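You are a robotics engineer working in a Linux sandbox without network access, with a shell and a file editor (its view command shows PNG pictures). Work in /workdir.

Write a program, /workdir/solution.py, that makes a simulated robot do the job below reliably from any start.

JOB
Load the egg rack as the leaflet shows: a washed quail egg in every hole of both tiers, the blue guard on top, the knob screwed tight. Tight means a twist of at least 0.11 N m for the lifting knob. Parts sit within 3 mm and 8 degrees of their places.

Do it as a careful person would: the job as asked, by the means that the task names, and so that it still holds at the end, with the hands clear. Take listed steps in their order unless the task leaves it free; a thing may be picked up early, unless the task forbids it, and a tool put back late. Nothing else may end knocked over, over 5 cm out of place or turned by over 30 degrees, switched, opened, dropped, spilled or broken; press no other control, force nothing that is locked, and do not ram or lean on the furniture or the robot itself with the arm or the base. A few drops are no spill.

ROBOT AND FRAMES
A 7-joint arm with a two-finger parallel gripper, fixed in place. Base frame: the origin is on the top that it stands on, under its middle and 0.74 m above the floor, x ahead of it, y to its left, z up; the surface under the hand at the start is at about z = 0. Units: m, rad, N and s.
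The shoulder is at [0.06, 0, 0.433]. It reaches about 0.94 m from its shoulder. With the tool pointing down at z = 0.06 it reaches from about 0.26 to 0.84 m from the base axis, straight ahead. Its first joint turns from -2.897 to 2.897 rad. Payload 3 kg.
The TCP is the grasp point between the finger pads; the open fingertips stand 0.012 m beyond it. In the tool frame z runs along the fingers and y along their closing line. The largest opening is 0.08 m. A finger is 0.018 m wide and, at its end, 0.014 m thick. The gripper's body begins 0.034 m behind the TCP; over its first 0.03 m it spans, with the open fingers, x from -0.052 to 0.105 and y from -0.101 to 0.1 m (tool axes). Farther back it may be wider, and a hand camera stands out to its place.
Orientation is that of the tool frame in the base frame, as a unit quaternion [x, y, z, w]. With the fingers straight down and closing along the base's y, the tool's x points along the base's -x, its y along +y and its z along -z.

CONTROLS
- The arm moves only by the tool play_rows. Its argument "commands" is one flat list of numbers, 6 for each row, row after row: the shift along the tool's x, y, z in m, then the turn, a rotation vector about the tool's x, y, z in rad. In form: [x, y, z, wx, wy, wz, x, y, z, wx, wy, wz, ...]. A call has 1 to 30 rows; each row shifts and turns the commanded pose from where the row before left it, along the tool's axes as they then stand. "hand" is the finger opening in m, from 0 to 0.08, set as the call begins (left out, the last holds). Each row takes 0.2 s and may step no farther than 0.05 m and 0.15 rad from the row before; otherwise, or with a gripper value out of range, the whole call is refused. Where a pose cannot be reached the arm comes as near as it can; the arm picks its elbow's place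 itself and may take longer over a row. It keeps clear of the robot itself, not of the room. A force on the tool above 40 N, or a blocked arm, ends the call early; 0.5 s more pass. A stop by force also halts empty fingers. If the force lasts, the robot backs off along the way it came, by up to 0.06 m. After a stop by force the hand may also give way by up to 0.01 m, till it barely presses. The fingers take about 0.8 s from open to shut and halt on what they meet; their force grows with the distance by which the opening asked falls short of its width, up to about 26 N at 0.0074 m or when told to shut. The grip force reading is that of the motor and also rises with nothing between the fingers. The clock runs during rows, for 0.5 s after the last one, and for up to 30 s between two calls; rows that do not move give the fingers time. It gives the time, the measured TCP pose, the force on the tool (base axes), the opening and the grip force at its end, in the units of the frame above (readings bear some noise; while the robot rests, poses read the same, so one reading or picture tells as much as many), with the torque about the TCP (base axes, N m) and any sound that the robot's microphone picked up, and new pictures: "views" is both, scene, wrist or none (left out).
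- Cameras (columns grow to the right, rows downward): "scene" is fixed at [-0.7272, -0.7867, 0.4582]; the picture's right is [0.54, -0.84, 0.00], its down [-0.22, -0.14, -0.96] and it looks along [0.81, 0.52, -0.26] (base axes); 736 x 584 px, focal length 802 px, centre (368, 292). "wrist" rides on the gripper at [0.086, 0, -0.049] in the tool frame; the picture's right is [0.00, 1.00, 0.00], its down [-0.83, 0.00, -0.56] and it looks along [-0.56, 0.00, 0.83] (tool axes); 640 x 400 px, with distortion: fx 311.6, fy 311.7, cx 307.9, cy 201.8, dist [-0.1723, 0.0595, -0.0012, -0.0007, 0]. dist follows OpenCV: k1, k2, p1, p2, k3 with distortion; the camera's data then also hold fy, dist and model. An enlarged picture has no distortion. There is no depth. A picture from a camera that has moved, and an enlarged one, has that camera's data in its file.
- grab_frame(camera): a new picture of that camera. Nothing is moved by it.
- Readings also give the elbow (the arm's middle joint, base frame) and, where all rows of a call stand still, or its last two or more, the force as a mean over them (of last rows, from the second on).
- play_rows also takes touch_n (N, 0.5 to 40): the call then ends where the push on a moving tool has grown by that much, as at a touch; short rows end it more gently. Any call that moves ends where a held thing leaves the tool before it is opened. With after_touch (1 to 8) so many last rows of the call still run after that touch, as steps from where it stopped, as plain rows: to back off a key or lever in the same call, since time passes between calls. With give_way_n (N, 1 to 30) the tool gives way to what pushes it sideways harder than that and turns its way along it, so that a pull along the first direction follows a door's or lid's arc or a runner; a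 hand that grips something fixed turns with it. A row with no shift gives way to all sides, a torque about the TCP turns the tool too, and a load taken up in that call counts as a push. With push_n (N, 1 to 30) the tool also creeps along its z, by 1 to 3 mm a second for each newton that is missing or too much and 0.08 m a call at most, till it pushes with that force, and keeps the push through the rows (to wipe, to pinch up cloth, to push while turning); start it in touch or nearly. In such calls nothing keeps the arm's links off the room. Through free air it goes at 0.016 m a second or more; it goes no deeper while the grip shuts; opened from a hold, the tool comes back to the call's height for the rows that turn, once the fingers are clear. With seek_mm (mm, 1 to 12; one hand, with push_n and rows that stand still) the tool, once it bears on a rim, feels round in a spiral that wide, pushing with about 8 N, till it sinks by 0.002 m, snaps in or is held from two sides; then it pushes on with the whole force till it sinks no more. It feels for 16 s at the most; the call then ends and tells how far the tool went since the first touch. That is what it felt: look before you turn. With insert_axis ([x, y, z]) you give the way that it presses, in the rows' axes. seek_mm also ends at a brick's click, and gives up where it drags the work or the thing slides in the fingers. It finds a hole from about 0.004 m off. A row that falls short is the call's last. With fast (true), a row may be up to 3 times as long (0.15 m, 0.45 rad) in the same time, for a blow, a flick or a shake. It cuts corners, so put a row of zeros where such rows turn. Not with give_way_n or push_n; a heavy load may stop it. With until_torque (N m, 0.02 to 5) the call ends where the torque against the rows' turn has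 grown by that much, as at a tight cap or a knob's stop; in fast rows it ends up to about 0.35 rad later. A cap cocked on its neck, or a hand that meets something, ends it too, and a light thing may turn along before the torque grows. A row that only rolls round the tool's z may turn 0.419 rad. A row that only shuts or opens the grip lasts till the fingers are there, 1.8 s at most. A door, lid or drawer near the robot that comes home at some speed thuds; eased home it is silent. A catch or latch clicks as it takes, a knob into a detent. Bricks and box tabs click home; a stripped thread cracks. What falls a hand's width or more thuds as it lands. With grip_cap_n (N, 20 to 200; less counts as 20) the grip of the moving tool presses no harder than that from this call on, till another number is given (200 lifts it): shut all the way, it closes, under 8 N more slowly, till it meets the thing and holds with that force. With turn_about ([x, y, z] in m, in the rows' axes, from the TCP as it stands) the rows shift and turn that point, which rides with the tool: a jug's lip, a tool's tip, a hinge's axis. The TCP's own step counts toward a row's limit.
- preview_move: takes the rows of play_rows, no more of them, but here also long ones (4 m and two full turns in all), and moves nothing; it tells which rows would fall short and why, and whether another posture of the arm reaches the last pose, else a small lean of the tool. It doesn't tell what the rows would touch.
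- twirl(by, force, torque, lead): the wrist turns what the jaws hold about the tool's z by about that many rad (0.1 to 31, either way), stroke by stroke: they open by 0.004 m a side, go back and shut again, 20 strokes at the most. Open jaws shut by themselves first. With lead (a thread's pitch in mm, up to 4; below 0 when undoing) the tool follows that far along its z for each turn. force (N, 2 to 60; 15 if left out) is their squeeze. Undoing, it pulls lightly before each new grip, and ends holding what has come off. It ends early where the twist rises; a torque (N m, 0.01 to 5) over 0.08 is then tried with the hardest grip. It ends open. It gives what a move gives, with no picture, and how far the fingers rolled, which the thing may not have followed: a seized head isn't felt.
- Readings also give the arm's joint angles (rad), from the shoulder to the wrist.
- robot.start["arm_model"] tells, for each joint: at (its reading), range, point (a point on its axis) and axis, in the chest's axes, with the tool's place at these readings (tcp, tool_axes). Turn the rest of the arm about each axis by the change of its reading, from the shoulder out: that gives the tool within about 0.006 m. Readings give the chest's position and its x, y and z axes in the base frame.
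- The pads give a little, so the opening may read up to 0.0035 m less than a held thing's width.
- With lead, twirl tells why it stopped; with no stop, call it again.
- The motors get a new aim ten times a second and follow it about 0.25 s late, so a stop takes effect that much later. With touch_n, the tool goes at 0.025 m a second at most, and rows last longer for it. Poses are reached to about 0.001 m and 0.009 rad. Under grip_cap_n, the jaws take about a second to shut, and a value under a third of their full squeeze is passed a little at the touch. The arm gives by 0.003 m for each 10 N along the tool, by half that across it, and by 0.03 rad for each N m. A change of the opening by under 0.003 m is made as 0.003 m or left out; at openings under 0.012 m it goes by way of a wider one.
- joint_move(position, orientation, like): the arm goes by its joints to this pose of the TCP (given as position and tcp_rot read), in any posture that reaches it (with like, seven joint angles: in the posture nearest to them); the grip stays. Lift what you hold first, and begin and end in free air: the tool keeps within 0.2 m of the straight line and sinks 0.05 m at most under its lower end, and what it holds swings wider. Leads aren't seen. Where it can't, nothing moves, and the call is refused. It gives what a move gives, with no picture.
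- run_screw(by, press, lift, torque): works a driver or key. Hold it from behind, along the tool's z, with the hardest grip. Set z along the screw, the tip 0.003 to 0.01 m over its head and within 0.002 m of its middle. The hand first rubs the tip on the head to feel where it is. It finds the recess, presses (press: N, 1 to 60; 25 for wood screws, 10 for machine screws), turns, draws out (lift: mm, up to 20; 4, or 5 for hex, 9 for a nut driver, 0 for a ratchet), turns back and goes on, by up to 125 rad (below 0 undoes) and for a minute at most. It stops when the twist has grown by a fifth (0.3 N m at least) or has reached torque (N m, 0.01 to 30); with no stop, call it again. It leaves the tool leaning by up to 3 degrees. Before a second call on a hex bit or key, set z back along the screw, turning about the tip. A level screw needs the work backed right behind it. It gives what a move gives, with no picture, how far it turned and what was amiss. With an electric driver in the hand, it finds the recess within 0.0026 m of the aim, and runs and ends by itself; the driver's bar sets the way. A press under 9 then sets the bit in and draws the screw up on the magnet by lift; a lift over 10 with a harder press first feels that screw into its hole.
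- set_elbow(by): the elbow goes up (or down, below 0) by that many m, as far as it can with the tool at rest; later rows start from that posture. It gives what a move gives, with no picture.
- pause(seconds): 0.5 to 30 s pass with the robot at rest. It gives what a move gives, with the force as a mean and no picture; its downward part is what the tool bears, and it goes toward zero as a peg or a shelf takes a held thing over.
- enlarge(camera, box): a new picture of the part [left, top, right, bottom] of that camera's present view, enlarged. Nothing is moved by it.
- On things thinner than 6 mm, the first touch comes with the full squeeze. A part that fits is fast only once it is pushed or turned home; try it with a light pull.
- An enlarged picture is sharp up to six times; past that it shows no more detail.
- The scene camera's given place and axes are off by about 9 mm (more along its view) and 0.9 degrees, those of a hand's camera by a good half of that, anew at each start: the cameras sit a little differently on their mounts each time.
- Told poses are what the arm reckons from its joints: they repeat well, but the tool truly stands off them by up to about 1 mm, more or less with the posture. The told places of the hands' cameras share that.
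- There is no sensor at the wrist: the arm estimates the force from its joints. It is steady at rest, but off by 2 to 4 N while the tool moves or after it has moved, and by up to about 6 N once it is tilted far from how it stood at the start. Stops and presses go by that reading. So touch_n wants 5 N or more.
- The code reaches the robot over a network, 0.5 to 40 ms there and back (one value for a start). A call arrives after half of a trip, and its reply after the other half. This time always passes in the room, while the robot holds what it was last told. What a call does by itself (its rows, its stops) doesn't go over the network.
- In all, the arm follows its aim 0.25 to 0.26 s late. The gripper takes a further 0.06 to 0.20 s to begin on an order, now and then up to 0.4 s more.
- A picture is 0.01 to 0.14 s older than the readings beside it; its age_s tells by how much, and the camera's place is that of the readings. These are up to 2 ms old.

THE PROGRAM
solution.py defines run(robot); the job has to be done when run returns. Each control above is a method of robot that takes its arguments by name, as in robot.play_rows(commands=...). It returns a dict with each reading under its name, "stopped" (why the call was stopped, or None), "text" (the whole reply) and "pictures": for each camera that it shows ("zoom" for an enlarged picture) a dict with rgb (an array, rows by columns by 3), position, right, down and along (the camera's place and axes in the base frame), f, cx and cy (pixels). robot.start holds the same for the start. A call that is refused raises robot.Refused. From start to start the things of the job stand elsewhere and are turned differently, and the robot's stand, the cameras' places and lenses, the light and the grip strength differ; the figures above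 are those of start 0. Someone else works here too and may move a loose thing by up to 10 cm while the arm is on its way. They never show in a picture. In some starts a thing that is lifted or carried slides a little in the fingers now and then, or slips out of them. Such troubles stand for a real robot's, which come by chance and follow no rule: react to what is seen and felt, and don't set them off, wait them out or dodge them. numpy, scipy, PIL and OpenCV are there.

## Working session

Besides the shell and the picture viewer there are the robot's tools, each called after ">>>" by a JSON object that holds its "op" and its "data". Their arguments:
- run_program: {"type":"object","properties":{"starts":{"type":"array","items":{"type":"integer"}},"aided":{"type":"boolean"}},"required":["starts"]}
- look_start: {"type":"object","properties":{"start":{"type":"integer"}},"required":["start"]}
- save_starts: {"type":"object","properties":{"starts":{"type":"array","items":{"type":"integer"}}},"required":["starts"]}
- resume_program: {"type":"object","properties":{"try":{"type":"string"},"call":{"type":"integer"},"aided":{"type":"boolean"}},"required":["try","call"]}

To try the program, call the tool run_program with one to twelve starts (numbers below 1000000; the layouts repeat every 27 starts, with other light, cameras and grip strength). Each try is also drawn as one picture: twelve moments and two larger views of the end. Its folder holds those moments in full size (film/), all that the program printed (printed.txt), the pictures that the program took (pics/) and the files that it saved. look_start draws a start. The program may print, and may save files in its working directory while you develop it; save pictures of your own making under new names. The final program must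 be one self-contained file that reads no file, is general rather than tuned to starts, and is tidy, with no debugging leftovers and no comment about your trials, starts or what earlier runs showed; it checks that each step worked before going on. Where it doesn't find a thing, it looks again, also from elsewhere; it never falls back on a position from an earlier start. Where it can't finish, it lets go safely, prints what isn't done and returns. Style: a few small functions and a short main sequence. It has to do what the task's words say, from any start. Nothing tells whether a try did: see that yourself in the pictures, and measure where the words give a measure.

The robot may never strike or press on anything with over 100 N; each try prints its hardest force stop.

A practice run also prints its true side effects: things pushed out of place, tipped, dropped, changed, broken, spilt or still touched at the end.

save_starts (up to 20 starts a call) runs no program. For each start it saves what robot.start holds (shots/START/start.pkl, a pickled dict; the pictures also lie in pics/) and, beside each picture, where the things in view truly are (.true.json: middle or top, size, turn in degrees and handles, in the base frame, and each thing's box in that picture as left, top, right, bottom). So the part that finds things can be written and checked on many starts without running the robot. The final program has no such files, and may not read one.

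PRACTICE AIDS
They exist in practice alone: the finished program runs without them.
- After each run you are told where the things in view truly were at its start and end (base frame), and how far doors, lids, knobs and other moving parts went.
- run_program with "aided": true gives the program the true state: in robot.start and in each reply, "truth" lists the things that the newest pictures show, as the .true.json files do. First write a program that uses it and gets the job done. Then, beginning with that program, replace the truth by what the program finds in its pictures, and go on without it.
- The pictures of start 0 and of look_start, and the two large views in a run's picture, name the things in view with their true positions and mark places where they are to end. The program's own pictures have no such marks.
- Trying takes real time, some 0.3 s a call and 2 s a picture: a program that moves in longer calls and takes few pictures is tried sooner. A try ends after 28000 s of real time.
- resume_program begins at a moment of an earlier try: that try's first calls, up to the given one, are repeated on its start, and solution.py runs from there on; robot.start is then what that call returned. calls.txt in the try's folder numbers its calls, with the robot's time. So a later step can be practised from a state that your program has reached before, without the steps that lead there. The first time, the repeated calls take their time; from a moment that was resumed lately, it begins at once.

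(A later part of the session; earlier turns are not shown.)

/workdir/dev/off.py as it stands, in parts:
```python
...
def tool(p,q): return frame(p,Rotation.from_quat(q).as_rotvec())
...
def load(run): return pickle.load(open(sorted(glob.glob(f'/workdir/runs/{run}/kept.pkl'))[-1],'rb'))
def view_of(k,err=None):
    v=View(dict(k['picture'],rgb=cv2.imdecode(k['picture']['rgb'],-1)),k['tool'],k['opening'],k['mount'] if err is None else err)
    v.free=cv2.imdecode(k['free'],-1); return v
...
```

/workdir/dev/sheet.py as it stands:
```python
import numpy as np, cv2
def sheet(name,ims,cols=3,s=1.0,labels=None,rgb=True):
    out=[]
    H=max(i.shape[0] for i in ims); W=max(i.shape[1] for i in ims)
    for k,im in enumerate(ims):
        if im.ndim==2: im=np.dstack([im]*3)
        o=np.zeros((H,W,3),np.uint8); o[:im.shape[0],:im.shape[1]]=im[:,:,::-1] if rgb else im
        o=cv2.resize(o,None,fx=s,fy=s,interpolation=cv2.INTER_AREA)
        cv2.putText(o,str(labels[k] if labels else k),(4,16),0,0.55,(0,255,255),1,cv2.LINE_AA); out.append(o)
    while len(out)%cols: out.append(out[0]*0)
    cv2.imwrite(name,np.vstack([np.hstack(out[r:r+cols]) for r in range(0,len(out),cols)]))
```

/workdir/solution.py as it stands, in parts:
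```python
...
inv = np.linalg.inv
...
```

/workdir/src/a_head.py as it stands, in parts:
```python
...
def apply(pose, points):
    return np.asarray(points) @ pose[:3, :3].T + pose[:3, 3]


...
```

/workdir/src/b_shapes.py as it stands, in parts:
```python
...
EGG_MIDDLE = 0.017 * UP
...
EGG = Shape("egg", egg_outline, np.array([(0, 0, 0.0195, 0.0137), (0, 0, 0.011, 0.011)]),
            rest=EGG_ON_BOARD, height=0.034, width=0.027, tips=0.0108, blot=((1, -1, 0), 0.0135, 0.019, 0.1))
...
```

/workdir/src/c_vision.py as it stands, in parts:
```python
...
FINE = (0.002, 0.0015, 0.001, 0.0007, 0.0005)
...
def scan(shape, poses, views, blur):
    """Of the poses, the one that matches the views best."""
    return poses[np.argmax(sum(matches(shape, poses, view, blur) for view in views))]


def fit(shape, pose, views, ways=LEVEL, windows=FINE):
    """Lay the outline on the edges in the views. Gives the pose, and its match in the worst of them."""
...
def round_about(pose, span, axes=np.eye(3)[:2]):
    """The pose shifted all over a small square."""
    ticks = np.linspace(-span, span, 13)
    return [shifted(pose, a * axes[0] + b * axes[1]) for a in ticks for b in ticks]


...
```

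```bash
cd /workdir && cat src/f_job.py src/z_debug.py
```

```text
# ---------------------------------------------------------------- handling

KNOB_TORQUE = 0.19          # N m
THREAD_LENGTH = 0.0053      # the knob meets its thread this far above its seat
ATTEMPTS = 8


def grasp_on(shape, turn, lean, offset=0.0):
    """The tool's pose for gripping a part, in the part's frame."""
    tool = attitude(turn, lean)
    pads = polar(offset, turn, shape.tips + 0.009 * (np.cos(lean) + abs(np.sin(lean))))
    return shifted(tool, pads - apply(tool, PAD))


def backed(tool, distance):
    return tool @ frame((0, 0, -distance))


def picking_way(shape, pose, grasp):
    """In along the fingers, up, and out from under the arm's plate."""
    away = np.r_[pose[:2, 3] - np.clip(pose[:2, 3], *STAND), 0]
    gap = np.linalg.norm(away) + 1e-9
    out = away / gap * max(0, np.linalg.norm(shape.bulk[:, :2], axis=1).max() + 0.03 - gap)
    return [backed(grasp, 0.08), backed(grasp, 0.02), grasp,
            shifted(grasp, 0.04 * UP), shifted(grasp, 0.04 * UP + out), shifted(grasp, 0.08 * UP + out)]


def placing_way(shape, place, grip):
    """Down from over the post, and back along the fingers."""
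    seat = place @ inv(grip)
    above = shifted(seat, ((0.135 if shape is EGG else STUD_TOP + 0.025) - place[2, 3]) * UP)
    if shape is not EGG and tilt_of(seat) < 20 * DEG:       # the palm stops short of the stud
        seat[2, 3] = max(seat[2, 3], STUD_TOP - 0.029)
    return [above, (above + seat) / 2, seat, backed(seat, 0.015), backed(seat, 0.045)] + [above] * (shape is EGG)


def places_for(bench, shape, slot):
    """The poses in which a part may go into a slot of the rack."""
    turns = bench.post_yaw + np.arange(6) * SIXTH if shape.period else YAWS
    return [frame(apply(bench.rack.pose, slot), turn * UP) for turn in turns]


def rate_placing(bench, shape, slot, grip, without=None):
    ways = [placing_way(shape, place, grip) for place in places_for(bench, shape, slot)]
    return bench.planner(shape.width + 0.006, without).rate(ways)


def choose_grasp(bench, parts, slot, leans):
    """The part, and the way to take it, that is clearest both where it lies and at the rack."""
    best, shape = (np.inf,), parts[0].shape
    turns = np.arange(12) * 30 * DEG if shape.period else YAWS[::2 if shape is EGG else 1]
    for lean, offset in product(np.array(leans) * DEG, [0] if shape is EGG else [0, 0.004, -0.004]):
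        dislike = (2 * abs(lean - leans[0] * DEG) + 150 * abs(offset)) * (10 if shape is KNOB else 1)
        if dislike > best[0]:
            continue
        grasps = [grasp_on(shape, turn, lean, offset) for turn in turns]
        placing = [rate_placing(bench, shape, slot, inv(grasp), parts[0])[0].min() + dislike + extra
                   for grasp, extra in zip(grasps[:2 if shape.period else 1], (0, 0.3))]
        for part in (part for part in parts if min(placing) < best[0]):
            ways = [picking_way(shape, part.pose, part.pose @ grasp) for grasp in grasps]
            costs, postures = bench.planner(shape.opening, without=part).rate(ways)
            costs += np.resize(placing, len(turns))
            k = costs.argmin()
            if costs[k] < best[0]:
                best = (costs[k], part, grasps[k], postures[k])
                more = (min(placing), part.pose, 'yaw', turns[k] / DEG, 'lean', lean / DEG, postures[k], 'offset', offset * 1000) #DBG
    log('grasp', shape.name, *([best[0], *more] if len(best) > 1 else ['none'])) #DBG
    if len(best) == 1:
        raise Lost("there is no clear way to take the " + shape.name)
    return best[1:]


def pick(bench, parts, slot, leans):
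    arm, shape = bench.arm, parts[0].shape
    part, grasp, posture = choose_grasp(bench, parts, slot, leans)
    bench.travel(posture)
    if bench.sight(part) > 0.02:
        raise Lost("the " + shape.name + " is not where it was")
    way = picking_way(shape, part.pose, part.pose @ grasp)
    if not arm.reaches(way):
        raise Trouble("the " + shape.name + " is out of reach")
    bench.check(arm.move(backed(way[2], 0.055), backed(way[2], 0.03), step=0.015, hand=shape.opening))
    if arm.move(way[2], step=0.005, touch_n=10):
        arm.move(way[1], way[0], step=0.015)
        raise Lost("something is in the way of the fingers")
    log('  at grasp', (arm.pose[:3, 3] - way[2][:3, 3]) * 1000, arm.force) #DBG
    grip = inv(arm.pose) @ part.pose
    grip[1, 3] -= apply(grip, shape.height / 2 * UP)[1]
    arm.grip(0.0, grip_cap_n=20 if shape is EGG else 200)
    log('  gripped', arm.opening * 1000, arm.force) #DBG
    if abs(arm.opening - shape.width + 0.001) > 0.003:
        arm.grip(max(shape.opening, arm.opening + 0.006))
        arm.move(way[1], way[0], step=0.015)
        raise Lost("the fingers missed the " + shape.name)
    if part in bench.loose:
        bench.loose.remove(part)
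        bench.taken_from = part.pose
    bench.held = Thing(shape, grip, part.skin)
    bench.check(arm.move(*way[3:], step=0.015))


def bring(bench, slot):
    """Carry the held part over its slot, and measure it and the rack there. Gives its place."""
    arm, shape = bench.arm, bench.held.shape
    costs, postures = rate_placing(bench, shape, slot, bench.held.pose)
    k = costs.argmin()
    log('place', costs[k], postures[k]) #DBG
    if not np.isfinite(costs[k]):
        raise Trouble("there is no clear way to put the " + shape.name + " on")
    if shape is TIER:
        above = arm.forward(postures[k][None])[0][0]
        bench.face(apply(bench.rack.pose, 0.12 * UP), (0.17, 0.2, 0.24), [shifted(above, -above[:3, 3])])
    else:
        bench.travel(postures[k])
    if bench.sight(bench.rack) > 0.004:
        bench.measure_rack()
        raise Trouble("the rack is not where it was")
    if shape is TIER:
        bench.travel(postures[k])
    bench.measure_held()
    return places_for(bench, shape, slot)[k]


def lower(bench, place):
    """Set the held part down in its place. Where it can be pressed home, it has to be felt to bear."""
    arm, shape = bench.arm, bench.held.shape
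    above, _, seat, *_ = placing_way(shape, place, bench.held.pose)
    home = place @ inv(bench.held.pose)
    near = shifted(home, (0.008 if shape is EGG else STUD_TOP + 0.008 - place[2, 3]) * UP)
    bench.check(arm.move(above, step=0.01) or arm.move(near, step=0.015))
    press = 0.0005 if shape is EGG or seat[2, 3] > home[2, 3] + 0.001 else 0.0045
    seat = shifted(seat, THREAD_LENGTH * UP * (shape is KNOB))
    for _ in range(1 if shape is EGG else 2):
        arm.move(shifted(seat, -press * UP), step=0.004, touch_n=8)
        log('  lowered', shape.name, (arm.pose[:3, 3] - seat[:3, 3]) * 1000, arm.force) #DBG
        if shape is KNOB and arm.pose[2, 3] > seat[2, 3] + 0.003:
            arm.note(bench.robot.play_rows(commands=[0.0] * 30, push_n=8, seek_mm=2))
        if abs(arm.pose[2, 3] - seat[2, 3]) < 0.003:
            return
    bench.picture() #DBG
    arm.move(shifted(arm.pose, (above[2, 3] - arm.pose[2, 3]) * UP), step=0.008)
    raise Trouble("the " + shape.name + " does not come to rest in its place")


def screw(bench):
    """Turn the knob down its thread till it is tight."""
    arm, rolled = bench.arm, 0.0
    for _ in range(6):
        reply = arm.note(bench.robot.twirl(by=31, torque=KNOB_TORQUE, lead=1.0))
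        rolled += reply["fingers rolled"]
        log('  twirl', arm.pose, rolled, reply['stopped']) #DBG
        if "torque asked for" in (reply["stopped"] or ""):
            break
    else:
        raise Trouble("the knob does not get tight")
    if rolled < 25:
        arm.note(bench.robot.twirl(by=-31, lead=-1.0))
        arm.move(shifted(arm.pose, 0.04 * UP), step=0.005)
        raise Trouble("the knob binds before it is down")
    bench.rack.pose[:2, 3] = arm.pose[:2, 3]        # the rack goes along with the knob a little


def let_go(bench, place):
    arm, part = bench.arm, bench.held
    way = placing_way(part.shape, place, inv(arm.pose) @ place)
    arm.grip(part.shape.opening)
    bench.held = None
    bench.mount_part(Thing(part.shape, place, part.skin))
    bench.check(arm.move(way[3], step=0.005) or arm.move(*way[4:]))


def confirm(bench, part):
    """Check that a part sits in its place, and give its pose. One that doesn't is wanted again."""
    pose = bench.inspect(part)
    if pose is None:
        with suppress(Trouble):
            bench.measure_rack()
        pose = bench.inspect(part)
    if pose is None:
        bench.unmount(part)
        raise Lost("can't see the " + part.shape.name + " in its place")
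    return pose


def take_out(bench, egg, pose, leans):
    """Lift an egg out of its hole again."""
    bench.unmount(egg)
    try:
        pick(bench, [Thing(EGG, pose, egg.skin)], egg.pose[:3, 3], leans)
    finally:
        if not bench.held:
            bench.mount_part(Thing(EGG, bench.rack.pose @ egg.pose, egg.skin))


def set_down(bench):
    """Stand an egg back where it came from, and another held part on a free spot of the tray."""
    arm, part, tray = bench.arm, bench.held, bench.scenery[0]
    spots = [bench.taken_from[:3, 3]]
    if part.shape is not EGG:
        radius = np.linalg.norm(part.shape.bulk[:, :2], axis=1).max()
        others = np.vstack([thing.bulk() for thing in [tray, *bench.loose]])
        grid = apply(tray.pose, [(x, y, TRAY_TOP) for x, y in product(np.arange(-0.08, 0.09, 0.02), repeat=2)])
        room = ball_gaps(grid[:, None], radius, others)
        handy = np.minimum(room, 0.04) - 0.1 * abs(np.linalg.norm(grid[:, :2] - SHOULDER, axis=1) - 0.4)
        spots = [grid[k] for k in np.argsort(-handy) if room[k] > 0.005][:6] or spots
    places = [frame(spot, yaw * UP) for spot in spots for yaw in YAWS[::2]]
    ways = [picking_way(part.shape, place, place @ inv(part.pose))[::-1] for place in places]
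    costs, postures = bench.planner(part.shape.opening).rate(ways)
    k = costs.argmin()
    if not np.isfinite(costs[k]):
        raise Trouble("there is no clear way to set the " + part.shape.name + " down")
    bench.travel(postures[k])
    bench.check(arm.move(*ways[k][1:3], step=0.015))
    arm.move(shifted(ways[k][3], -0.001 * UP), step=0.004, touch_n=8)
    arm.grip(part.shape.opening)
    bench.held = None
    bench.loose.append(Thing(part.shape, places[k], part.skin))
    log('set down', places[k]) #DBG
    bench.check(arm.move(*ways[k][4:], step=0.015))


def room_for_rack(bench):
    """A shift that takes the rack farther from the arm, without coming near the other things."""
    here = bench.rack.pose[:3, 3]
    others = [thing.bulk()[:, :3] for thing in [*bench.loose, bench.scenery[2]]]
    others += [apply(thing.pose, thing.shape.outline(None)[:, 0]) for thing in bench.scenery[:2]]
    shifts = np.vstack([np.zeros(3), *polar(np.array([[0.015], [0.025], [0.035]]), YAWS)])
    room = cdist((here + shifts)[:, :2], np.vstack(others)[:, :2]).min(1)
    reach = np.linalg.norm((here + shifts)[:, :2] - SHOULDER, axis=1)
    merit = np.minimum(reach, 0.325) - 0.2 * np.linalg.norm(shifts, axis=1)
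    return shifts[np.argmax(merit * (room >= min(0.08, room[0])))] * (reach[0] < 0.305)


def make_room(bench):
    """Stand the rack a little farther out, if it is too near for the arm to work over it."""
    bench.measure_rack()
    arm, rack, shift = bench.arm, bench.rack, room_for_rack(bench)
    if not shift.any():
        return
    goal = shifted(rack.pose, shift)
    grasps = [rack.pose @ grasp_on(rack.shape, turn * SIXTH, 45 * DEG) for turn in range(6)]
    ways = [[backed(grasp, 0.08), grasp, shifted(grasp, 0.005 * UP), shifted(grasp, 0.005 * UP + shift),
             shifted(grasp, shift), backed(shifted(grasp, shift), 0.05)] for grasp in grasps]
    costs, postures = bench.planner(0.035, without=rack).rate(ways)
    way = ways[costs.argmin()]
    log('room', rack.pose, shift * 1000, costs.min(), postures[costs.argmin()]) #DBG
    if not np.isfinite(costs.min()):
        raise Trouble("there is no clear way to take the rack")
    bench.travel(postures[costs.argmin()])
    if bench.sight(rack) > 0.003:
        raise Trouble("the rack is not where it was")
    stopped = arm.move(backed(way[1], 0.03), step=0.015, hand=0.035) or arm.move(way[1], step=0.005, touch_n=10)
    if not stopped:
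        arm.grip(0.0, grip_cap_n=200)
        log('  gripped', arm.opening * 1000, arm.force) #DBG
        if abs(arm.opening - rack.shape.width) < 0.003 and not arm.move(*way[2:4], step=0.005):
            arm.move(way[4], step=0.002)
            rack.pose = goal
        arm.grip(0.035)
    bench.check(arm.move(backed(arm.pose, 0.08), step=0.015))
    bench.measure_rack()
    if apart(rack.pose, goal) > 0.012:
        raise Trouble("the rack has not come along")


def fetch(bench, shape, slot, leans):
    """Have a part of this shape in the hand, in a grip that will do."""
    if bench.held and bench.attempt in (3, 6):
        set_down(bench)
    if not bench.held:
        if not bench.stocked:
            bench.take_stock()
        pick(bench, [part for part in bench.loose if part.shape is shape], slot, leans)
    if shape is KNOB and (tilt_of(bench.held.pose) > 0.1 or abs(bench.held.pose[0, 3]) > 0.003):
        set_down(bench)
        pick(bench, bench.loose[-1:], slot, (0,))


def put_on(bench, shape, slot, leans):
    """Bring a part to its slot of the rack. The hand leans by one of these angles (degrees), at best the first."""
    if not bench.in_slot(slot):
        fetch(bench, shape, slot, leans)
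        place = bring(bench, slot)
        lower(bench, place)
        if shape is KNOB:
            screw(bench)
            place = frame(apply(bench.rack.pose, slot))
        let_go(bench, place)
    part = bench.in_slot(slot)
    pose = confirm(bench, part)
    if shape is EGG and tilt_of(pose) > (3.5 + 0.5 * bench.attempt) * DEG:
        take_out(bench, part, pose, leans)
        raise Trouble("the egg stood askew")


def recover(bench, trouble):
    """Note what a trouble means: a part may have left the fingers, or not be where it was."""
    arm = bench.arm
    arm.rest()
    bench.picture() #DBG
    dropped = bench.held and abs(arm.opening - bench.held.shape.width + 0.001) > 0.006
    if dropped:
        bench.held = None
    if dropped or isinstance(trouble, Lost):
        bench.stocked = False
    if not bench.held and arm.opening < 0.03:
        arm.grip(0.035)


def persist(bench, step, *arguments):
    """Do a step, and try again where it doesn't work."""
    for bench.attempt in range(ATTEMPTS):
        try:
            return step(bench, *arguments)
        except (Trouble, bench.robot.Refused) as trouble:
            log('TROUBLE', str(trouble)) #DBG
            recover(bench, trouble)
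            reason = str(trouble)
    raise Trouble(reason)


def fill_tier(bench, level, leans):
    outward = np.arctan2(*(bench.rack.pose[:2, 3] - SHOULDER)[::-1])
    nearest = round((outward - yaw_of(bench.rack.pose)) / SIXTH) + 3
    for hole in nearest + np.array([0, 1, -1, 2, -2, 3]):
        persist(bench, put_on, EGG, polar(HOLE_CIRCLE, hole * SIXTH, level + EGG_IN_TIER), leans)


def stand_back(bench):
    """Put down what the hand still holds, and take the hand out of the way."""
    if bench.held:
        set_down(bench)
    if bench.rack:
        bench.overview(bench.rack.pose[:3, 3])


def run(robot):
    bench = Bench(robot)
    try:
        persist(bench, Bench.get_bearings)
        persist(bench, Bench.take_stock)
        persist(bench, make_room)
        persist(bench, put_on, TIER, LOWER_SEAT * UP, (45, 0))
        fill_tier(bench, LOWER_SEAT, (10, 20, 30, 45))
        persist(bench, put_on, SPACER, SPACER_SEAT * UP, (45, 15, 0))
        persist(bench, put_on, TIER, UPPER_SEAT * UP, (45, 0))
        fill_tier(bench, UPPER_SEAT, (0, 10, 20, 30, 45))
        persist(bench, put_on, GUARD, GUARD_SEAT * UP, (0,))
        persist(bench, put_on, KNOB, KNOB_SEAT * UP, (0, 40))
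        print("The rack is loaded and its knob is tight.")
    except Trouble as trouble:
        missing = Counter(shape.name for shape in bench.wanted)
        print(f"Not finished: {trouble}. Still to go on:", ", ".join(f"{n} x {name}" for name, n in missing.items()))
    try:
        persist(bench, stand_back)
    except Trouble as trouble:
        print(f"The hand is not clear: {trouble}.")


import pickle, time, traceback
KEPT, STATE, T0 = [], {}, time.time()
def fmt(x):
    if isinstance(x, np.ndarray) and x.shape == (4, 4):
        return '(%.1f %.1f %.1f y%.1f t%.1f)' % (*x[:3, 3] * 1000, yaw_of(x) / DEG, tilt_of(x) / DEG)
    if isinstance(x, np.ndarray): return '[' + ' '.join('%.2f' % v for v in x.ravel()) + ']'
    return '%.2f' % x if isinstance(x, float) else str(x)
LINES = []
def log(*a):
    LINES.append('%3d ' % STATE.get('calls', 0) + ' '.join(map(fmt, a)))
def keep(view, picture, bench):
    view.index = len(KEPT)
    KEPT.append(dict(picture=dict(picture, rgb=cv2.imencode('.png', picture['rgb'])[1]), tool=view.tool, opening=bench.arm.opening, mount=bench.mount,
                     free=cv2.imencode('.png', view.free)[1], marks=[], call=STATE.get('calls', 0), mounted=[(t.shape.name, t.pose) for t in bench.mounted],
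                     held=bench.held and (bench.held.shape.name, bench.held.pose.copy()), truth=STATE.get('truth')))
    STATE['bench'] = bench
def mark(views, thing):
    for v in views: KEPT[v.index]['marks'].append((thing.shape.name, thing.pose.copy()))
    LINES[-1] += ' pic ' + ','.join(str(v.index) for v in views)
class Spy:
    def __init__(s, robot): s.r, s.start, s.Refused = robot, robot.start, robot.Refused
    def __getattr__(s, name):
        def call(**k):
            STATE['calls'] = STATE.get('calls', 0) + 1
            try: reply = getattr(s.r, name)(**k)
            except s.r.Refused as e:
                log('REFUSED', name, str(e)); raise
            if reply.get('truth'): STATE['truth'] = reply['truth']
            extra = [l for l in reply['text'].split('\n') if l.split(':')[0] not in ('time', 'position', 'tcp_rot', 'wrist_force', 'ft_torque', 'grip_width', 'gripper_force', 'joint angles', 'elbow', 'chest position', 'chest axes', "joints allow a turn about the tool's z of", 'taken', 'every row is in reach', 'mean force') and name not in ('enlarge', 'pause') and not l.startswith('truth')]
            if reply['stopped'] or extra: log('NOTE', name, str(extra or reply['stopped']).replace('the force on the tool changed by as much as was asked', 'touch').split('; the commanded')[0], np.array(reply.get('position', [0])) * 1000)
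            if name == 'joint_move' and abs(np.array(reply['joint angles']) - k['like']).max() > 0.25: log('POSTURE', np.array(k['like']), np.array(reply['joint angles']))
            STATE['time'] = reply.get('time', STATE.get('time'))
            return reply
        return call
real_run = run
def run(robot):
    try: real_run(Spy(robot))
    except Exception:
        log(traceback.format_exc()); print(traceback.format_exc()[-120:])
    b = STATE.get('bench')
    open('log.txt', 'w').write('\n'.join(LINES) + '\n')
    pickle.dump(dict(kept=KEPT, start={k: v for k, v in robot.start.items()}), open('kept.pkl', 'wb'))
    print('mounted', b and len(b.mounted), 'real %.0f s, cpu %.0f s' % (time.time() - T0, time.process_time()))
```

```bash
cd /workdir && ls dev && ls tries 2>/dev/null | tail -30; ls; cat dev/inhand.py; echo ------; cat dev/tilt2.py; echo -----; cat dev/recal.py; echo -----; cat dev/off.py; echo ----; cat dev/egglog.py; cat dev/lg.sh; cat dev/mockall.sh
```

```text
calib.pkl
e1.py
e2.py
e3.py
ed.py
egglog.py
eggs.py
exp_self.py
h14.npy
hand.py
heldr.py
inhand.py
kin.py
layouts.txt
lg.sh
lib0.py
meas.py
meas2.py
metric.pkl
metric.py
mock.py
mockall.sh
mounts.pkl
off.py
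pics.py
recal.py
sheet.py
skin.py
skin2.py
solution_keep.py
stock.py
sum.py
tilt.py
tilt2.py
build.sh
dev
pics
runs
shots
solution.py
src
src_011
src_014
src_018
start0
v
exec(open('/workdir/dev/off.py').read())
import os
R=[]
for d in sorted(glob.glob('/workdir/runs/'+sys.argv[1])):
    K=pickle.load(open(d+'/kept.pkl','rb'))['kept']
    def true(k,p):
        T=k['truth'] or []; T=T['things'] if isinstance(T,dict) else T
        T=[t for t in T if 'quail' in t['name'] and np.linalg.norm(t['centre']-apply(p,EGG_MIDDLE))<0.008]
        return T[0] if T else None
    for i,k in enumerate(K[:-1]):
        if k['held'] and k['held'][0]=='egg' and k['marks'] and k['marks'][0][0]=='egg' and K[i+1]['marks'] and K[i+1]['marks'][0][0]=='egg' and not K[i+1]['held']:
            a,b=true(k,k['marks'][0][1]),true(K[i+1],K[i+1]['marks'][0][1])
            if a and b: R.append((d[14:],i,tilt_of(k['marks'][0][1])/DEG,a['tilt'],b['tilt']))
    if d.endswith('45'): print(a)
import collections
M=np.zeros((8,8),int)
for r in R:
    if 'start29' not in r[0]: M[min(7,r[3]),min(7,r[4])]+=1
print('rows in hand, cols placed'); print(M)
print([(r[0][-2:],r[1],round(r[2]),r[3],r[4]) for r in R if max(r[3:])>=6 and 'start29' not in r[0]])
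------
exec(open('/workdir/dev/off.py').read())
import os,itertools
for d in sorted(glob.glob('/workdir/runs/'+sys.argv[1])):
    K=pickle.load(open(d+'/kept.pkl','rb'))['kept']; seen={}
    for i,k in enumerate(K):
        T=k['truth'] or []
        if isinstance(T,dict): T=T['things']
        foot=[t for t in T if 'foot' in t['name']]
        if foot: F=np.array(foot[0]['centre'][:2]); Y=foot[0].get('yaw',foot[0].get('turn'))
        for t in T:
            if 'quail' in t['name'] and 'F' in globals() and np.linalg.norm(t['centre'][:2]-F)<0.06 and t['centre'][2]<0.095:
                a=np.degrees(np.arctan2(*(t['centre'][:2]-F)[::-1]))-Y
                key=[q for q in seen if q[0]==(t['centre'][2]>0.06) and abs(wrapped(q[1]-a,360))<20] or [(t['centre'][2]>0.06,round(a))]
                seen.setdefault(key[0],[]).append((k['call'],t['tilt']))
    print(os.path.basename(d),' '.join('%s[%s]'%('U' if q[0] else 'L',' '.join('%d@%d'%(g,next(r)[0]) for g,r in itertools.groupby(v,key=lambda x:x[1]))) for q,v in seen.items() if max(x[1] for x in v)>=int(sys.argv[2])))
-----
exec(open('/workdir/dev/off.py').read())
C=pickle.load(open('/workdir/dev/calib.pkl','rb')); M={}
def log(*a):
    if a[0]=='calib rms': print(name,' '.join(map(fmt,a[1:])))
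for name,c in C.items():
    K=c['K']; n=len(K); close=[]
    while 'dist' not in K[n-1]['picture']: n-=1; close.insert(0,view_of(K[n]))
    wide=[view_of(k) for k in K[n-5:n]]
    v=close[0]; a=v.camera[:3,3]; P=np.mean([v.camera[:3,3]+v.camera[:3,2]*(0.013-v.camera[2,3])/v.camera[2,2] for v in close],0)
    tier=Thing(TIER,search(TIER,wide,P,0.05,0.002)[0])
    try: M[name]=K[0]['mount']@mount_error_from(tier,close,wide)
    except Trouble as e: print(name,e)
pickle.dump(M,open('/workdir/dev/mounts.pkl','wb'))
-----
import sys,pickle,time,json,glob; sys.path.insert(0,'/workdir/dev')
from sheet import sheet
for f in sorted(glob.glob('/workdir/src/[a-z]_*.py')): exec(compile(open(f).read(),f,'exec'))
np.set_printoptions(precision=2,suppress=True,linewidth=160)
def log(*a): print(' '.join(map(fmt,a)))
def mark(*a): pass
SH={s.name:s for s in (TIER,GUARD,SPACER,KNOB,EGG,TRAY,BOARD,LEAFLET)}
def tool(p,q): return frame(p,Rotation.from_quat(q).as_rotvec())
def overlay(view,things,s=1,mask=False):
    im=cv2.resize(np.clip(view.rgb,0,255).astype(np.uint8),None,fx=s,fy=s,interpolation=cv2.INTER_CUBIC)
    if mask: im[cv2.resize(view.free,None,fx=s,fy=s)==0,1]=160
    for sh,pose in things:
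        for u in view.strokes(sh,pose)[1]: cv2.circle(im,tuple((((u+.5)*s-.5)*16).astype(int)),14,(0,255,0) if sh.name in('spacer',) else (255,0,0),-1,cv2.LINE_AA,4)
    return im
def load(run): return pickle.load(open(sorted(glob.glob(f'/workdir/runs/{run}/kept.pkl'))[-1],'rb'))
def view_of(k,err=None):
    v=View(dict(k['picture'],rgb=cv2.imdecode(k['picture']['rgb'],-1)),k['tool'],k['opening'],k['mount'] if err is None else err)
    v.free=cv2.imdecode(k['free'],-1); return v
def shape_of(k,name): return rack_shape([Thing(SH[n],p) for n,p in k['mounted']]) if name=='rack' else SH[name]
class Fake:
    def __init__(s,start): s.start=start
----
import sys,glob,re
for d in sorted(glob.glob('/workdir/runs/'+sys.argv[1])):
    L=open(d+'/log.txt').read().split('\n'); cur={}; lim=float(sys.argv[2])
    for i,l in enumerate(L):
        if 'grasp egg' in l and 'none' not in l: g=re.search(r'egg (\S+) \S+ \(\S+ \S+ (\S+) y\S+ t(\S+)\) yaw (\S+) lean (\S+)',l); cur={'g':'c%s z%s t%s lean%.0f'%(g[1],g[2],g[3],float(g[5]))}
        for k,p in(('at',r'at grasp (\[.*?\])'),('w',r'gripped (\S+)'),('rk',r'sight rack.*match (\S+) moved (\S+)'),('held',r'held egg shift (\[.*?\]).*match (\S+).*pic (\d+)'),('low',r'lowered (?:egg )?(\[.*?\])')):
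            g=re.search(p,l)
            if g: cur[k]=' '.join(g.groups())
        if 'placed egg' in l and 'speckles' in L[i+1]:
            g=re.search(r'speckles (\S+) .* t(\S+)\)',L[i+1])
            if float(g[2])>=lim: print(d[-7:],l.split()[0],'TILT',g[2],g[1],' '.join('%s:%s'%kv for kv in cur.items()),'pl',l.split('egg')[1][:22])
            cur={}
#!/bin/bash
# lg.sh RUNDIRGLOB [pattern]
for d in /workdir/runs/$1; do echo "== $(basename $d)"; grep -v '  search\|stock\|scenery' $d/log.txt | grep -E "${2:-.}" | cut -c1-${3:-170}; done
#!/bin/bash
export OMP_NUM_THREADS=1; cd /workdir
printf '%s\n' ${@:-$(cat dev/layouts.txt)} | xargs -P2 -n1 sh -c 'python3 dev/mock.py $0 2>&1 | tail -14 > /tmp/mock_$0.txt; cat /tmp/mock_$0.txt'
```

```bash
cd /workdir && ls runs | tail -30 && cat > dev/held2.py <<'EOF'
exec(open('/workdir/dev/off.py').read())
import os
M=pickle.load(open('/workdir/dev/mounts.pkl','rb'))
def log(*a): pass
def true(k,p):
    T=k['truth'] or []; T=T['things'] if isinstance(T,dict) else T
    T=[t for t in T if 'quail' in t['name'] and np.linalg.norm(t['centre']-apply(p,EGG_MIDDLE))<0.010]
    return T[0] if T else None
OUT=[]
for d in sorted(glob.glob('/workdir/runs/'+sys.argv[1])):
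    name=os.path.basename(d)
    if name not in M: continue
    K=pickle.load(open(d+'/kept.pkl','rb'))['kept']; m=M[name]
    for i,k in enumerate(K[:-1]):
        if k['held'] and k['held'][0]=='egg' and k['marks'] and k['marks'][0][0]=='egg':
            j=i-1
            while K[j]['held']: j-=1
            if not K[j]['marks'] or K[j]['marks'][0][0]!='egg': continue
            old=K[j]['marks'][0][1]; v=view_of(K[j],m)
            new=fit(EGG,scan(EGG,round_about(old,0.004),[v],0.0005),[v])[0]
            t0=true(K[j],old)
            grip=k['held'][1]; toolg=old@inv(grip)
            g=inv(toolg)@new; g[1,3]-=apply(g,EGG_MIDDLE)[1]
            v=view_of(k,m); guess=v.tool@g
            along=v.tool[:3,[0,2]].T
            ways=np.c_[0.003*along,0*along]
            p,match=fit(EGG,scan(EGG,round_about(guess,0.004,along),[v],0.0003),[v],ways,FINE[2:])
            t=true(k,p)
            if not t or not t0: continue
            Ti=inv(v.tool)
            OUT.append(dict(run=name,i=i,sight=apply(new,EGG_MIDDLE)-t0['centre'],Rg=toolg[:3,:3],guess=apply(Ti@guess,EGG_MIDDLE),meas=apply(Ti@p,EGG_MIDDLE),true=apply(Ti,t['centre']),tilt=t['tilt'],match=match,cam=m[:3,3],z0=old[2,3],tool=v.tool,t=t,t0=t0))
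pickle.dump(OUT,open('/workdir/dev/held2.pkl','wb'))
print(len(OUT)); print(OUT[0]['t'])
EOF
python3 dev/held2.py '02*'
```

```text
015_start0
015_start10
015_start11
015_start3
015_start4
015_start9
016_start9
017_start9
018_start10
018_start12
018_start13
018_start15
018_start16
018_start20
018_start22
018_start23
019_start22
020_start22
021_start29
021_start32
021_start35
021_start41
021_start42
021_start44
021_start45
021_start46
021_start48
021_start51
021_start52
021_start53
201
{'name': 'washed quail egg', 'centre': [0.317, 0.129, 0.152], 'size': [0.027, 0.027, 0.034], 'yaw': -1.0, 'tilt': 0, 'foot_top_z': [0.135, 0.169]}
```

```bash
cd /workdir && cat > /tmp/a.py <<'EOF'
import pickle,numpy as np
np.set_printoptions(precision=2,suppress=True,linewidth=170)
O=pickle.load(open('/workdir/dev/held2.pkl','rb'))
runs=sorted({o['run'] for o in O})
for r in runs:
    S=[o for o in O if o['run']==r]
    eg=np.array([o['guess']-o['true'] for o in S])*1000; em=np.array([o['meas']-o['true'] for o in S])*1000; d=em-eg
    es=np.array([o['sight'] for o in S])*1000
    print(r,len(S),'sight',es.mean(0),es.std(0),'| guess',eg.mean(0),eg.std(0),'| meas',em.mean(0)[[0,2]],em.std(0)[[0,2]],'| m-g',np.median(d,0)[[0,2]],d.std(0)[[0,2]])
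EOF
python3 /tmp/a.py
```

```text
021_start29 23 sight [-0.37 -0.08 -0.04] [0.96 0.36 0.36] | guess [ 0.15  0.03 -0.38] [1.07 0.4  0.81] | meas [0.32 0.2 ] [0.71 0.5 ] | m-g [-0.14  0.49] [0.9 0.8]
021_start32 16 sight [-0.43 -0.28 -0.  ] [0.4  0.46 0.  ] | guess [ 0.24 -0.02 -0.2 ] [0.44 0.39 0.42] | meas [0.4  0.01] [0.38 0.4 ] | m-g [0.08 0.22] [0.35 0.21]
021_start35 21 sight [ 0.04 -0.02 -0.  ] [0.37 0.3  0.  ] | guess [ 0.16 -0.05 -0.22] [1.01 0.32 0.41] | meas [ 0.24 -0.22] [0.44 0.32] | m-g [ 0.23 -0.05] [1.05 0.29]
021_start41 15 sight [-0.26 -0.2  -0.  ] [0.37 0.42 0.  ] | guess [ 0.2   0.08 -0.25] [0.82 0.25 0.51] | meas [ 0.47 -0.13] [0.27 0.35] | m-g [0.07 0.16] [0.74 0.25]
021_start42 19 sight [-0.18  0.02 -0.  ] [0.32 0.41 0.  ] | guess [ 0.57 -0.01 -0.19] [0.83 0.33 0.88] | meas [ 0.5  -0.08] [0.56 0.42] | m-g [0.13 0.  ] [0.77 0.8 ]
021_start44 12 sight [-0.4  -0.46  0.  ] [0.36 0.24 0.  ] | guess [ 0.63  0.01 -0.35] [0.52 0.37 0.34] | meas [ 0.48 -0.17] [0.29 0.27] | m-g [-0.18  0.23] [0.37 0.23]
021_start45 17 sight [ 0.   -0.    0.06] [0.34 0.29 0.24] | guess [ 0.42 -0.03 -0.56] [0.81 0.29 0.92] | meas [ 0.66 -0.48] [0.44 0.32] | m-g [ 0.2  -0.09] [0.79 0.74]
021_start46 19 sight [-0.03 -0.19 -0.  ] [0.38 0.32 0.  ] | guess [ 0.49  0.05 -0.2 ] [0.56 0.24 0.3 ] | meas [ 0.52 -0.06] [0.32 0.23] | m-g [0.04 0.16] [0.57 0.35]
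021_start48 16 sight [-0.85  0.36 -0.  ] [0.46 0.4  0.  ] | guess [ 0.29  0.39 -0.39] [0.52 0.39 0.36] | meas [ 0.39 -0.03] [0.56 0.43] | m-g [0.14 0.36] [0.35 0.34]
021_start51 17 sight [ 0.16  0.08 -0.  ] [0.25 0.26 0.  ] | guess [ 0.08 -0.13 -0.36] [0.6  0.37 0.35] | meas [ 0.41 -0.34] [0.48 0.32] | m-g [0.38 0.  ] [0.71 0.4 ]
021_start52 12 sight [ 0.05 -0.29  0.  ] [0.51 0.34 0.  ] | guess [ 0.18 -0.1  -0.58] [1.17 0.3  0.62] | meas [0.43 0.17] [0.55 0.35] | m-g [0.   0.67] [0.8  0.44]
021_start53 14 sight [-0.2   0.23 -0.  ] [0.4  0.32 0.  ] | guess [ 0.3   0.27 -0.35] [0.44 0.32 0.53] | meas [ 0.34 -0.19] [0.31 0.32] | m-g [-0.03  0.1 ] [0.32 0.39]
```

```bash
cd /workdir && cat > /tmp/a.py <<'EOF'
import pickle,numpy as np
np.set_printoptions(precision=1,suppress=True,linewidth=170)
O=pickle.load(open('/workdir/dev/held2.pkl','rb'))
for r in sorted({o['run'] for o in O}):
    S=[o for o in O if o['run']==r]
    b=np.median([o['meas']-o['true'] for o in S],0)
    for o in S:
        eg=(o['guess']-o['true']-b)*1000; em=(o['meas']-o['true']-b)*1000
        if abs(eg).max()>1.3 or abs(em).max()>0.8:
            print(r[-2:],o['i'],'guess',eg,'meas',em,'tilt',o['tilt'],'t0',o['t0']['tilt'],'match %.2f'%o['match'],'z0 %.0f'%(o['z0']*1000),'lean %.0f'%np.degrees(np.arccos(-o['tool'][2,2])),'true',o['true']*1000)
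EOF
python3 /tmp/a.py
```

```text
29 40 guess [ 1.4  0.  -0. ] meas [0.5 0.  0.4] tilt 0 t0 0 match 0.75 z0 13 lean 10 true [-2.3 -0.2  7.3]
29 45 guess [-1.2 -0.5 -1.9] meas [ 0.3 -0.5 -0.7] tilt 1 t0 16 match 0.72 z0 19 lean 10 true [0.6 0.4 8.7]
29 107 guess [-1.3  0.1 -2.6] meas [0.1 0.1 0.5] tilt 2 t0 21 match 0.77 z0 69 lean 20 true [-1.5 -0.2 11.5]
29 112 guess [-0.5 -0.2  1.1] meas [-2.5 -0.2 -0.2] tilt 66 t0 44 match 0.58 z0 69 lean 30 true [-3.8  0.   7.9]
29 128 guess [-4.4 -1.3  1. ] meas [-1.9 -1.3  1.7] tilt 92 t0 81 match 0.48 z0 72 lean 30 true [0.1 1.1 6.5]
29 161 guess [ 0.2 -0.5 -1.3] meas [ 0.4 -0.5 -0.6] tilt 0 t0 0 match 0.76 z0 13 lean 0 true [-1.   0.3  6.7]
32 24 guess [ 0.   0.7 -1. ] meas [ 0.1  0.7 -0.8] tilt 0 t0 0 match 0.77 z0 13 lean 20 true [-2.9 -0.5  9.1]
32 79 guess [ 0.7 -0.1 -0. ] meas [ 0.9 -0.1 -0.2] tilt 1 t0 0 match 0.76 z0 13 lean 20 true [-3.1  0.2  8.7]
32 91 guess [-0.6 -0.4 -1.3] meas [ 0.4 -0.4 -0.9] tilt 1 t0 0 match 0.69 z0 13 lean 0 true [0.1 0.5 6.6]
35 40 guess [-0.9  0.2  0.6] meas [-1.1  0.2  0.5] tilt 4 t0 0 match 0.71 z0 13 lean 20 true [-1.3 -0.1  8.4]
35 106 guess [ 4.  -0.1 -0.2] meas [-0.  -0.1  0.1] tilt 0 t0 0 match 0.71 z0 13 lean 20 true [-5.   0.1  7.8]
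41 65 guess [-2.7 -0.  -0.9] meas [-0.2 -0.  -0.4] tilt 2 t0 1 match 0.74 z0 13 lean 20 true [ 1.1 -0.   9.4]
41 70 guess [-1.5 -0.2 -0.4] meas [ 0.  -0.2 -0.3] tilt 1 t0 4 match 0.71 z0 68 lean 20 true [-1.   0.1  8.1]
41 97 guess [ 0.   0.2 -1. ] meas [ 0.1  0.2 -0.8] tilt 1 t0 1 match 0.78 z0 13 lean 0 true [-0.6 -0.3  7.3]
42 33 guess [ 1.2  0.  -2.5] meas [ 1.  0. -0.] tilt 0 t0 0 match 0.67 z0 13 lean 20 true [-4.1 -0.1 10.5]
42 37 guess [-0.5 -0.4  0.6] meas [-0.5 -0.4  0.8] tilt 0 t0 0 match 0.71 z0 13 lean 20 true [-1.9  0.3  7.4]
42 64 guess [-0.9  0.2 -1.9] meas [-0.8  0.2  0. ] tilt 2 t0 5 match 0.79 z0 19 lean 20 true [-1.5 -0.2 10.6]
42 104 guess [-0.4 -0.4 -0.5] meas [ 0.3 -0.4 -0.9] tilt 1 t0 11 match 0.73 z0 68 lean 30 true [-2.9  0.3  9. ]
42 115 guess [ 2.5 -0.4  0.6] meas [ 0.1 -0.4 -0.1] tilt 3 t0 0 match 0.77 z0 13 lean 20 true [-5.1  0.3  7.5]
42 120 guess [-0.7 -0.5  0.1] meas [-0.9 -0.5  0.2] tilt 4 t0 2 match 0.76 z0 68 lean 20 true [-2.2  0.4  8.3]
42 125 guess [ 0.7 -0.1  0.4] meas [-1.2 -0.1  0.2] tilt 3 t0 8 match 0.74 z0 68 lean 20 true [-3.5  0.   7.3]
44 32 guess [ 0.7  0.8 -0.2] meas [-0.   0.8  0.4] tilt 1 t0 0 match 0.79 z0 13 lean 10 true [-1.7 -0.8  7. ]
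45 33 guess [ 0.1  0.6 -1.3] meas [ 0.1  0.6 -0.5] tilt 0 t0 0 match 0.74 z0 13 lean 10 true [-1.7 -0.5  8.1]
45 51 guess [-1.3 -0.  -0.2] meas [-0.3 -0.  -0.3] tilt 2 t0 6 match 0.78 z0 19 lean 20 true [-2.2  0.1  8.4]
45 55 guess [-0.3  0.  -0.3] meas [-0.9  0.  -0.5] tilt 0 t0 0 match 0.74 z0 13 lean 10 true [-0.4  0.1  8.6]
45 59 guess [ 2.2  0.6 -3.2] meas [ 0.3  0.6 -0.6] tilt 2 t0 0 match 0.78 z0 13 lean 10 true [-3.2 -0.5 10.9]
45 71 guess [ 0.5 -0.2  0.5] meas [ 0.9 -0.2  0.2] tilt 0 t0 0 match 0.78 z0 13 lean 0 true [-0.6  0.3  5.7]
45 92 guess [-1.3 -0.1  0.3] meas [-0.5 -0.1  0.4] tilt 0 t0 0 match 0.77 z0 13 lean 10 true [-0.7  0.2  6.6]
46 24 guess [ 1.9 -0.1 -0.1] meas [ 0.  -0.1  0.2] tilt 1 t0 0 match 0.81 z0 13 lean 20 true [-4.1  0.1  9.1]
46 85 guess [0.1 0.1 0.1] meas [ 0.9  0.1 -0. ] tilt 0 t0 0 match 0.73 z0 13 lean 0 true [-0.7 -0.   5.1]
48 28 guess [ 1.1  0.2 -0.7] meas [ 1.3  0.2 -0.5] tilt 0 t0 0 match 0.73 z0 13 lean 10 true [-2.5 -0.5  7.8]
48 74 guess [-0.6 -0.  -0.8] meas [-0.8 -0.   0. ] tilt 1 t0 0 match 0.73 z0 13 lean 10 true [-1.1 -0.3  7.1]
48 78 guess [ 0.1 -0.1  0.2] meas [-0.1 -0.1  0.8] tilt 1 t0 0 match 0.75 z0 13 lean 10 true [-1.  -0.3  7.1]
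48 91 guess [-0.  0.  0.] meas [1. 0. 0.] tilt 6 t0 0 match 0.58 z0 13 lean 0 true [-1.4 -0.3  6.3]
51 29 guess [-1.5 -0.6 -0.6] meas [ 0.  -0.6  0. ] tilt 0 t0 5 match 0.79 z0 19 lean 20 true [-1.4  0.8  8.5]
51 86 guess [-0.8  0.5 -0.3] meas [-1.1  0.5  0.1] tilt 1 t0 1 match 0.73 z0 13 lean 30 true [-3.1 -0.3  9.3]
52 32 guess [-0.8 -0.  -2.4] meas [-0.5 -0.  -0.3] tilt 1 t0 0 match 0.74 z0 13 lean 20 true [-1.4  0.2 10.3]
52 60 guess [-1.1 -0.4 -1.4] meas [-0.8 -0.4 -0.6] tilt 0 t0 0 match 0.74 z0 13 lean 20 true [-2.1  0.6  9. ]
52 64 guess [-3.7  0.6 -0.3] meas [-1.   0.6  0.4] tilt 0 t0 0 match 0.77 z0 13 lean 20 true [ 1.1 -0.4  7.8]
53 36 guess [ 0.9  0.2 -1.8] meas [ 0.5  0.2 -0.4] tilt 1 t0 0 match 0.79 z0 13 lean 10 true [-1.3 -0.6  8.7]
```

```bash
cd /workdir && dev/lg.sh '021_start42' '^(2[7-9][0-9]|3[0-3][0-9]) ' 200; python3 dev/tilt2.py '021_start42' 3
```

```text
== 021_start42
270   at grasp [-0.06 0.38 -0.33] [-0.90 -2.00 3.40]
271   gripped 25.30 [-0.90 -1.70 3.40]
272 TROUBLE the egg stood askew
275 place 0.59 [-0.52 0.23 -0.03 2.59 -0.20 0.66 -0.20]
280 sight rack (344.3 -162.5 0.0 y-0.6 t0.0) match 0.83 moved 0.21 pic 54
282   fits 0.72
282 held egg shift [-0.81 0.14 0.49] turn [0.00 0.00 0.00] match 0.72 width 25.30 pic 55
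285   lowered egg [-0.18 0.50 0.11] [-3.20 -0.20 4.50]
290 placed egg [0.52 0.45 0.00] 0.72 pic 56
290   speckles 0.88 (367.4 -202.5 19.0 y-51.0 t1.0)
290 grasp egg 0.91 0.78 (419.2 42.7 13.0 y0.0 t0.0) yaw 0.00 lean 10.00 [0.10 0.35 0.01 2.64 0.05 0.33 0.07] offset 0
295 sight egg (416.3 38.9 13.0 y0.0 t0.0) match 0.73 moved 4.75 pic 57
298   at grasp [-0.68 -0.42 -0.08] [0.10 -0.90 3.00]
299   gripped 25.40 [0.10 -1.10 2.90]
300 place 0.91 [-0.17 0.12 -0.19 2.82 -0.18 0.36 -0.37]
305 sight rack (344.2 -162.5 0.0 y-0.2 t0.0) match 0.69 moved 0.10 pic 58
307   fits 0.78
307 held egg shift [-0.25 -0.04 0.30] turn [0.00 -0.00 -0.00] match 0.78 width 25.40 pic 59
310   lowered egg [0.62 -0.83 -0.50] [-1.50 -2.90 2.80]
315 placed egg [1.01 -0.76 0.00] 0.72 pic 60
315   speckles 0.83 (367.6 -121.8 19.1 y10.0 t5.4)
315 grasp egg 1.23 0.91 (367.6 -121.8 19.1 y10.0 t5.4) yaw 0.00 lean 20.00 [-0.30 0.36 -0.03 2.56 -0.16 0.60 -0.37] offset 0
320 sight egg (367.4 -121.8 19.1 y10.0 t5.4) match 0.77 moved 0.22 pic 61
320   speckles 0.82 (367.3 -121.7 19.1 y9.5 t6.0)
323   at grasp [0.35 0.44 0.52] [0.10 -1.10 3.80]
324   gripped 25.20 [-1.50 -1.80 2.20]
325 TROUBLE the egg stood askew
328 place 0.66 [-0.29 0.16 -0.04 2.71 -0.28 0.60 -0.24]
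333 sight rack (344.1 -162.2 0.0 y0.9 t0.0) match 0.72 moved 0.33 pic 63
335   fits 0.79
335 held egg shift [-0.83 -0.14 -2.01] turn [-0.00 0.00 0.00] match 0.79 width 25.20 pic 64
338   lowered egg [-0.06 -0.14 -0.16] [-2.10 -2.40 2.20]
021_start42 L[0@160 1@223 6@328] L[0@185 1@237 2@275 5@328 6@343 7@521 9@836] L[2@210 5@328 6@521] L[6@262 3@290 2@328 3@356 2@659] L[5@315 4@343 1@371 0@495 2@836] U[12@495 11@533 1@561 2@632] U[3@595 4@659] U[2@620 8@646 2@674] U[1@699 3@836] U[2@751 3@836]
```

```bash
cd /workdir && dev/lg.sh '021_start52' . 220 | tail -22; grep -n "force" runs/021_start52/calls.txt | head; tail -12 runs/021_start52/calls.txt | cut -c1-220
```

```text
482 placed guard [-0.20 -0.49 0.00] 0.85 pic 81
482 grasp knob 0.77 0.52 (410.1 -254.0 10.0 y0.0 t0.0) yaw 0.00 lean 0.00 [-0.63 0.41 -0.00 2.57 -0.00 0.16 -0.63] offset 0
490 sight knob (410.8 -264.6 10.0 y0.0 t0.0) match 0.71 moved 10.70 pic 82
493   at grasp [0.08 0.14 -1.10] [1.80 0.20 0.50]
494   gripped 33.00 [1.30 0.90 1.80]
495 place 0.59 [0.41 -0.00 0.00 2.93 0.02 0.21 -1.69]
499 sight rack (360.7 131.1 0.0 y-16.6 t0.0) match 0.82 moved 1.35 pic 83
501   fits 0.67 0.67
501 held knob shift [0.05 -0.09 -1.16] turn [0.00 0.12 0.00] match 0.67 width 32.80 pic 84
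504 NOTE play_rows ["stopped in row 5: touch [360.30 130.90 153.60]
504   lowered knob [-0.41 -0.42 0.24] [1.10 0.20 2.10]
505 NOTE twirl ['stops so far: 1, the hardest at 40 N', 'stopped: the force on the tool passed its limit at 40 N (the readings are from after the stop) [355.80 129.00 154.50]
505   twirl (355.8 129.0 154.5 y124.5 t0.9) 5.76 the force on the tool passed its limit at 40 N (the readings are from after the stop); the commanded pose is now the measured one
506 NOTE twirl ['stops so far: 1, the hardest at 40 N', 'fingers rolled: 16.93', 'strokes: 6'] [351.00 131.30 153.60]
506   twirl (351.0 131.3 153.6 y54.5 t1.0) 22.69 None
507 NOTE twirl ['stops so far: 1, the hardest at 40 N', 'fingers rolled: 14.661', 'strokes: 7', 'stopped: the twist at the wrist rose to the torque asked for'] [349.10 129.60 153.20]
507   twirl (349.1 129.6 153.2 y154.4 t1.1) 37.35 the twist at the wrist rose to the torque asked for
508 NOTE play_rows ['stops so far: 1, the hardest at 40 N'] [349.10 129.60 153.20]
509 NOTE play_rows ['stops so far: 1, the hardest at 40 N'] [349.40 129.80 168.30]
510 NOTE play_rows ['stops so far: 1, the hardest at 40 N'] [349.30 128.70 198.10]
512 placed knob [-1.09 0.73 0.00] 0.72 pic 85
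513 NOTE joint_move ['stops so far: 1, the hardest at 40 N'] [370.00 142.20 387.60]
504 646.3 s play_rows
505 664.4 s twirl
506 727.6 s twirl
507 799.5 s twirl
508 800.4 s play_rows
509 801.8 s play_rows
510 802.6 s play_rows
511 803.6 s pause
512 803.7 s enlarge
513 806.0 s joint_move
514 807.0 s pause
515 807.0 s grab_frame
```

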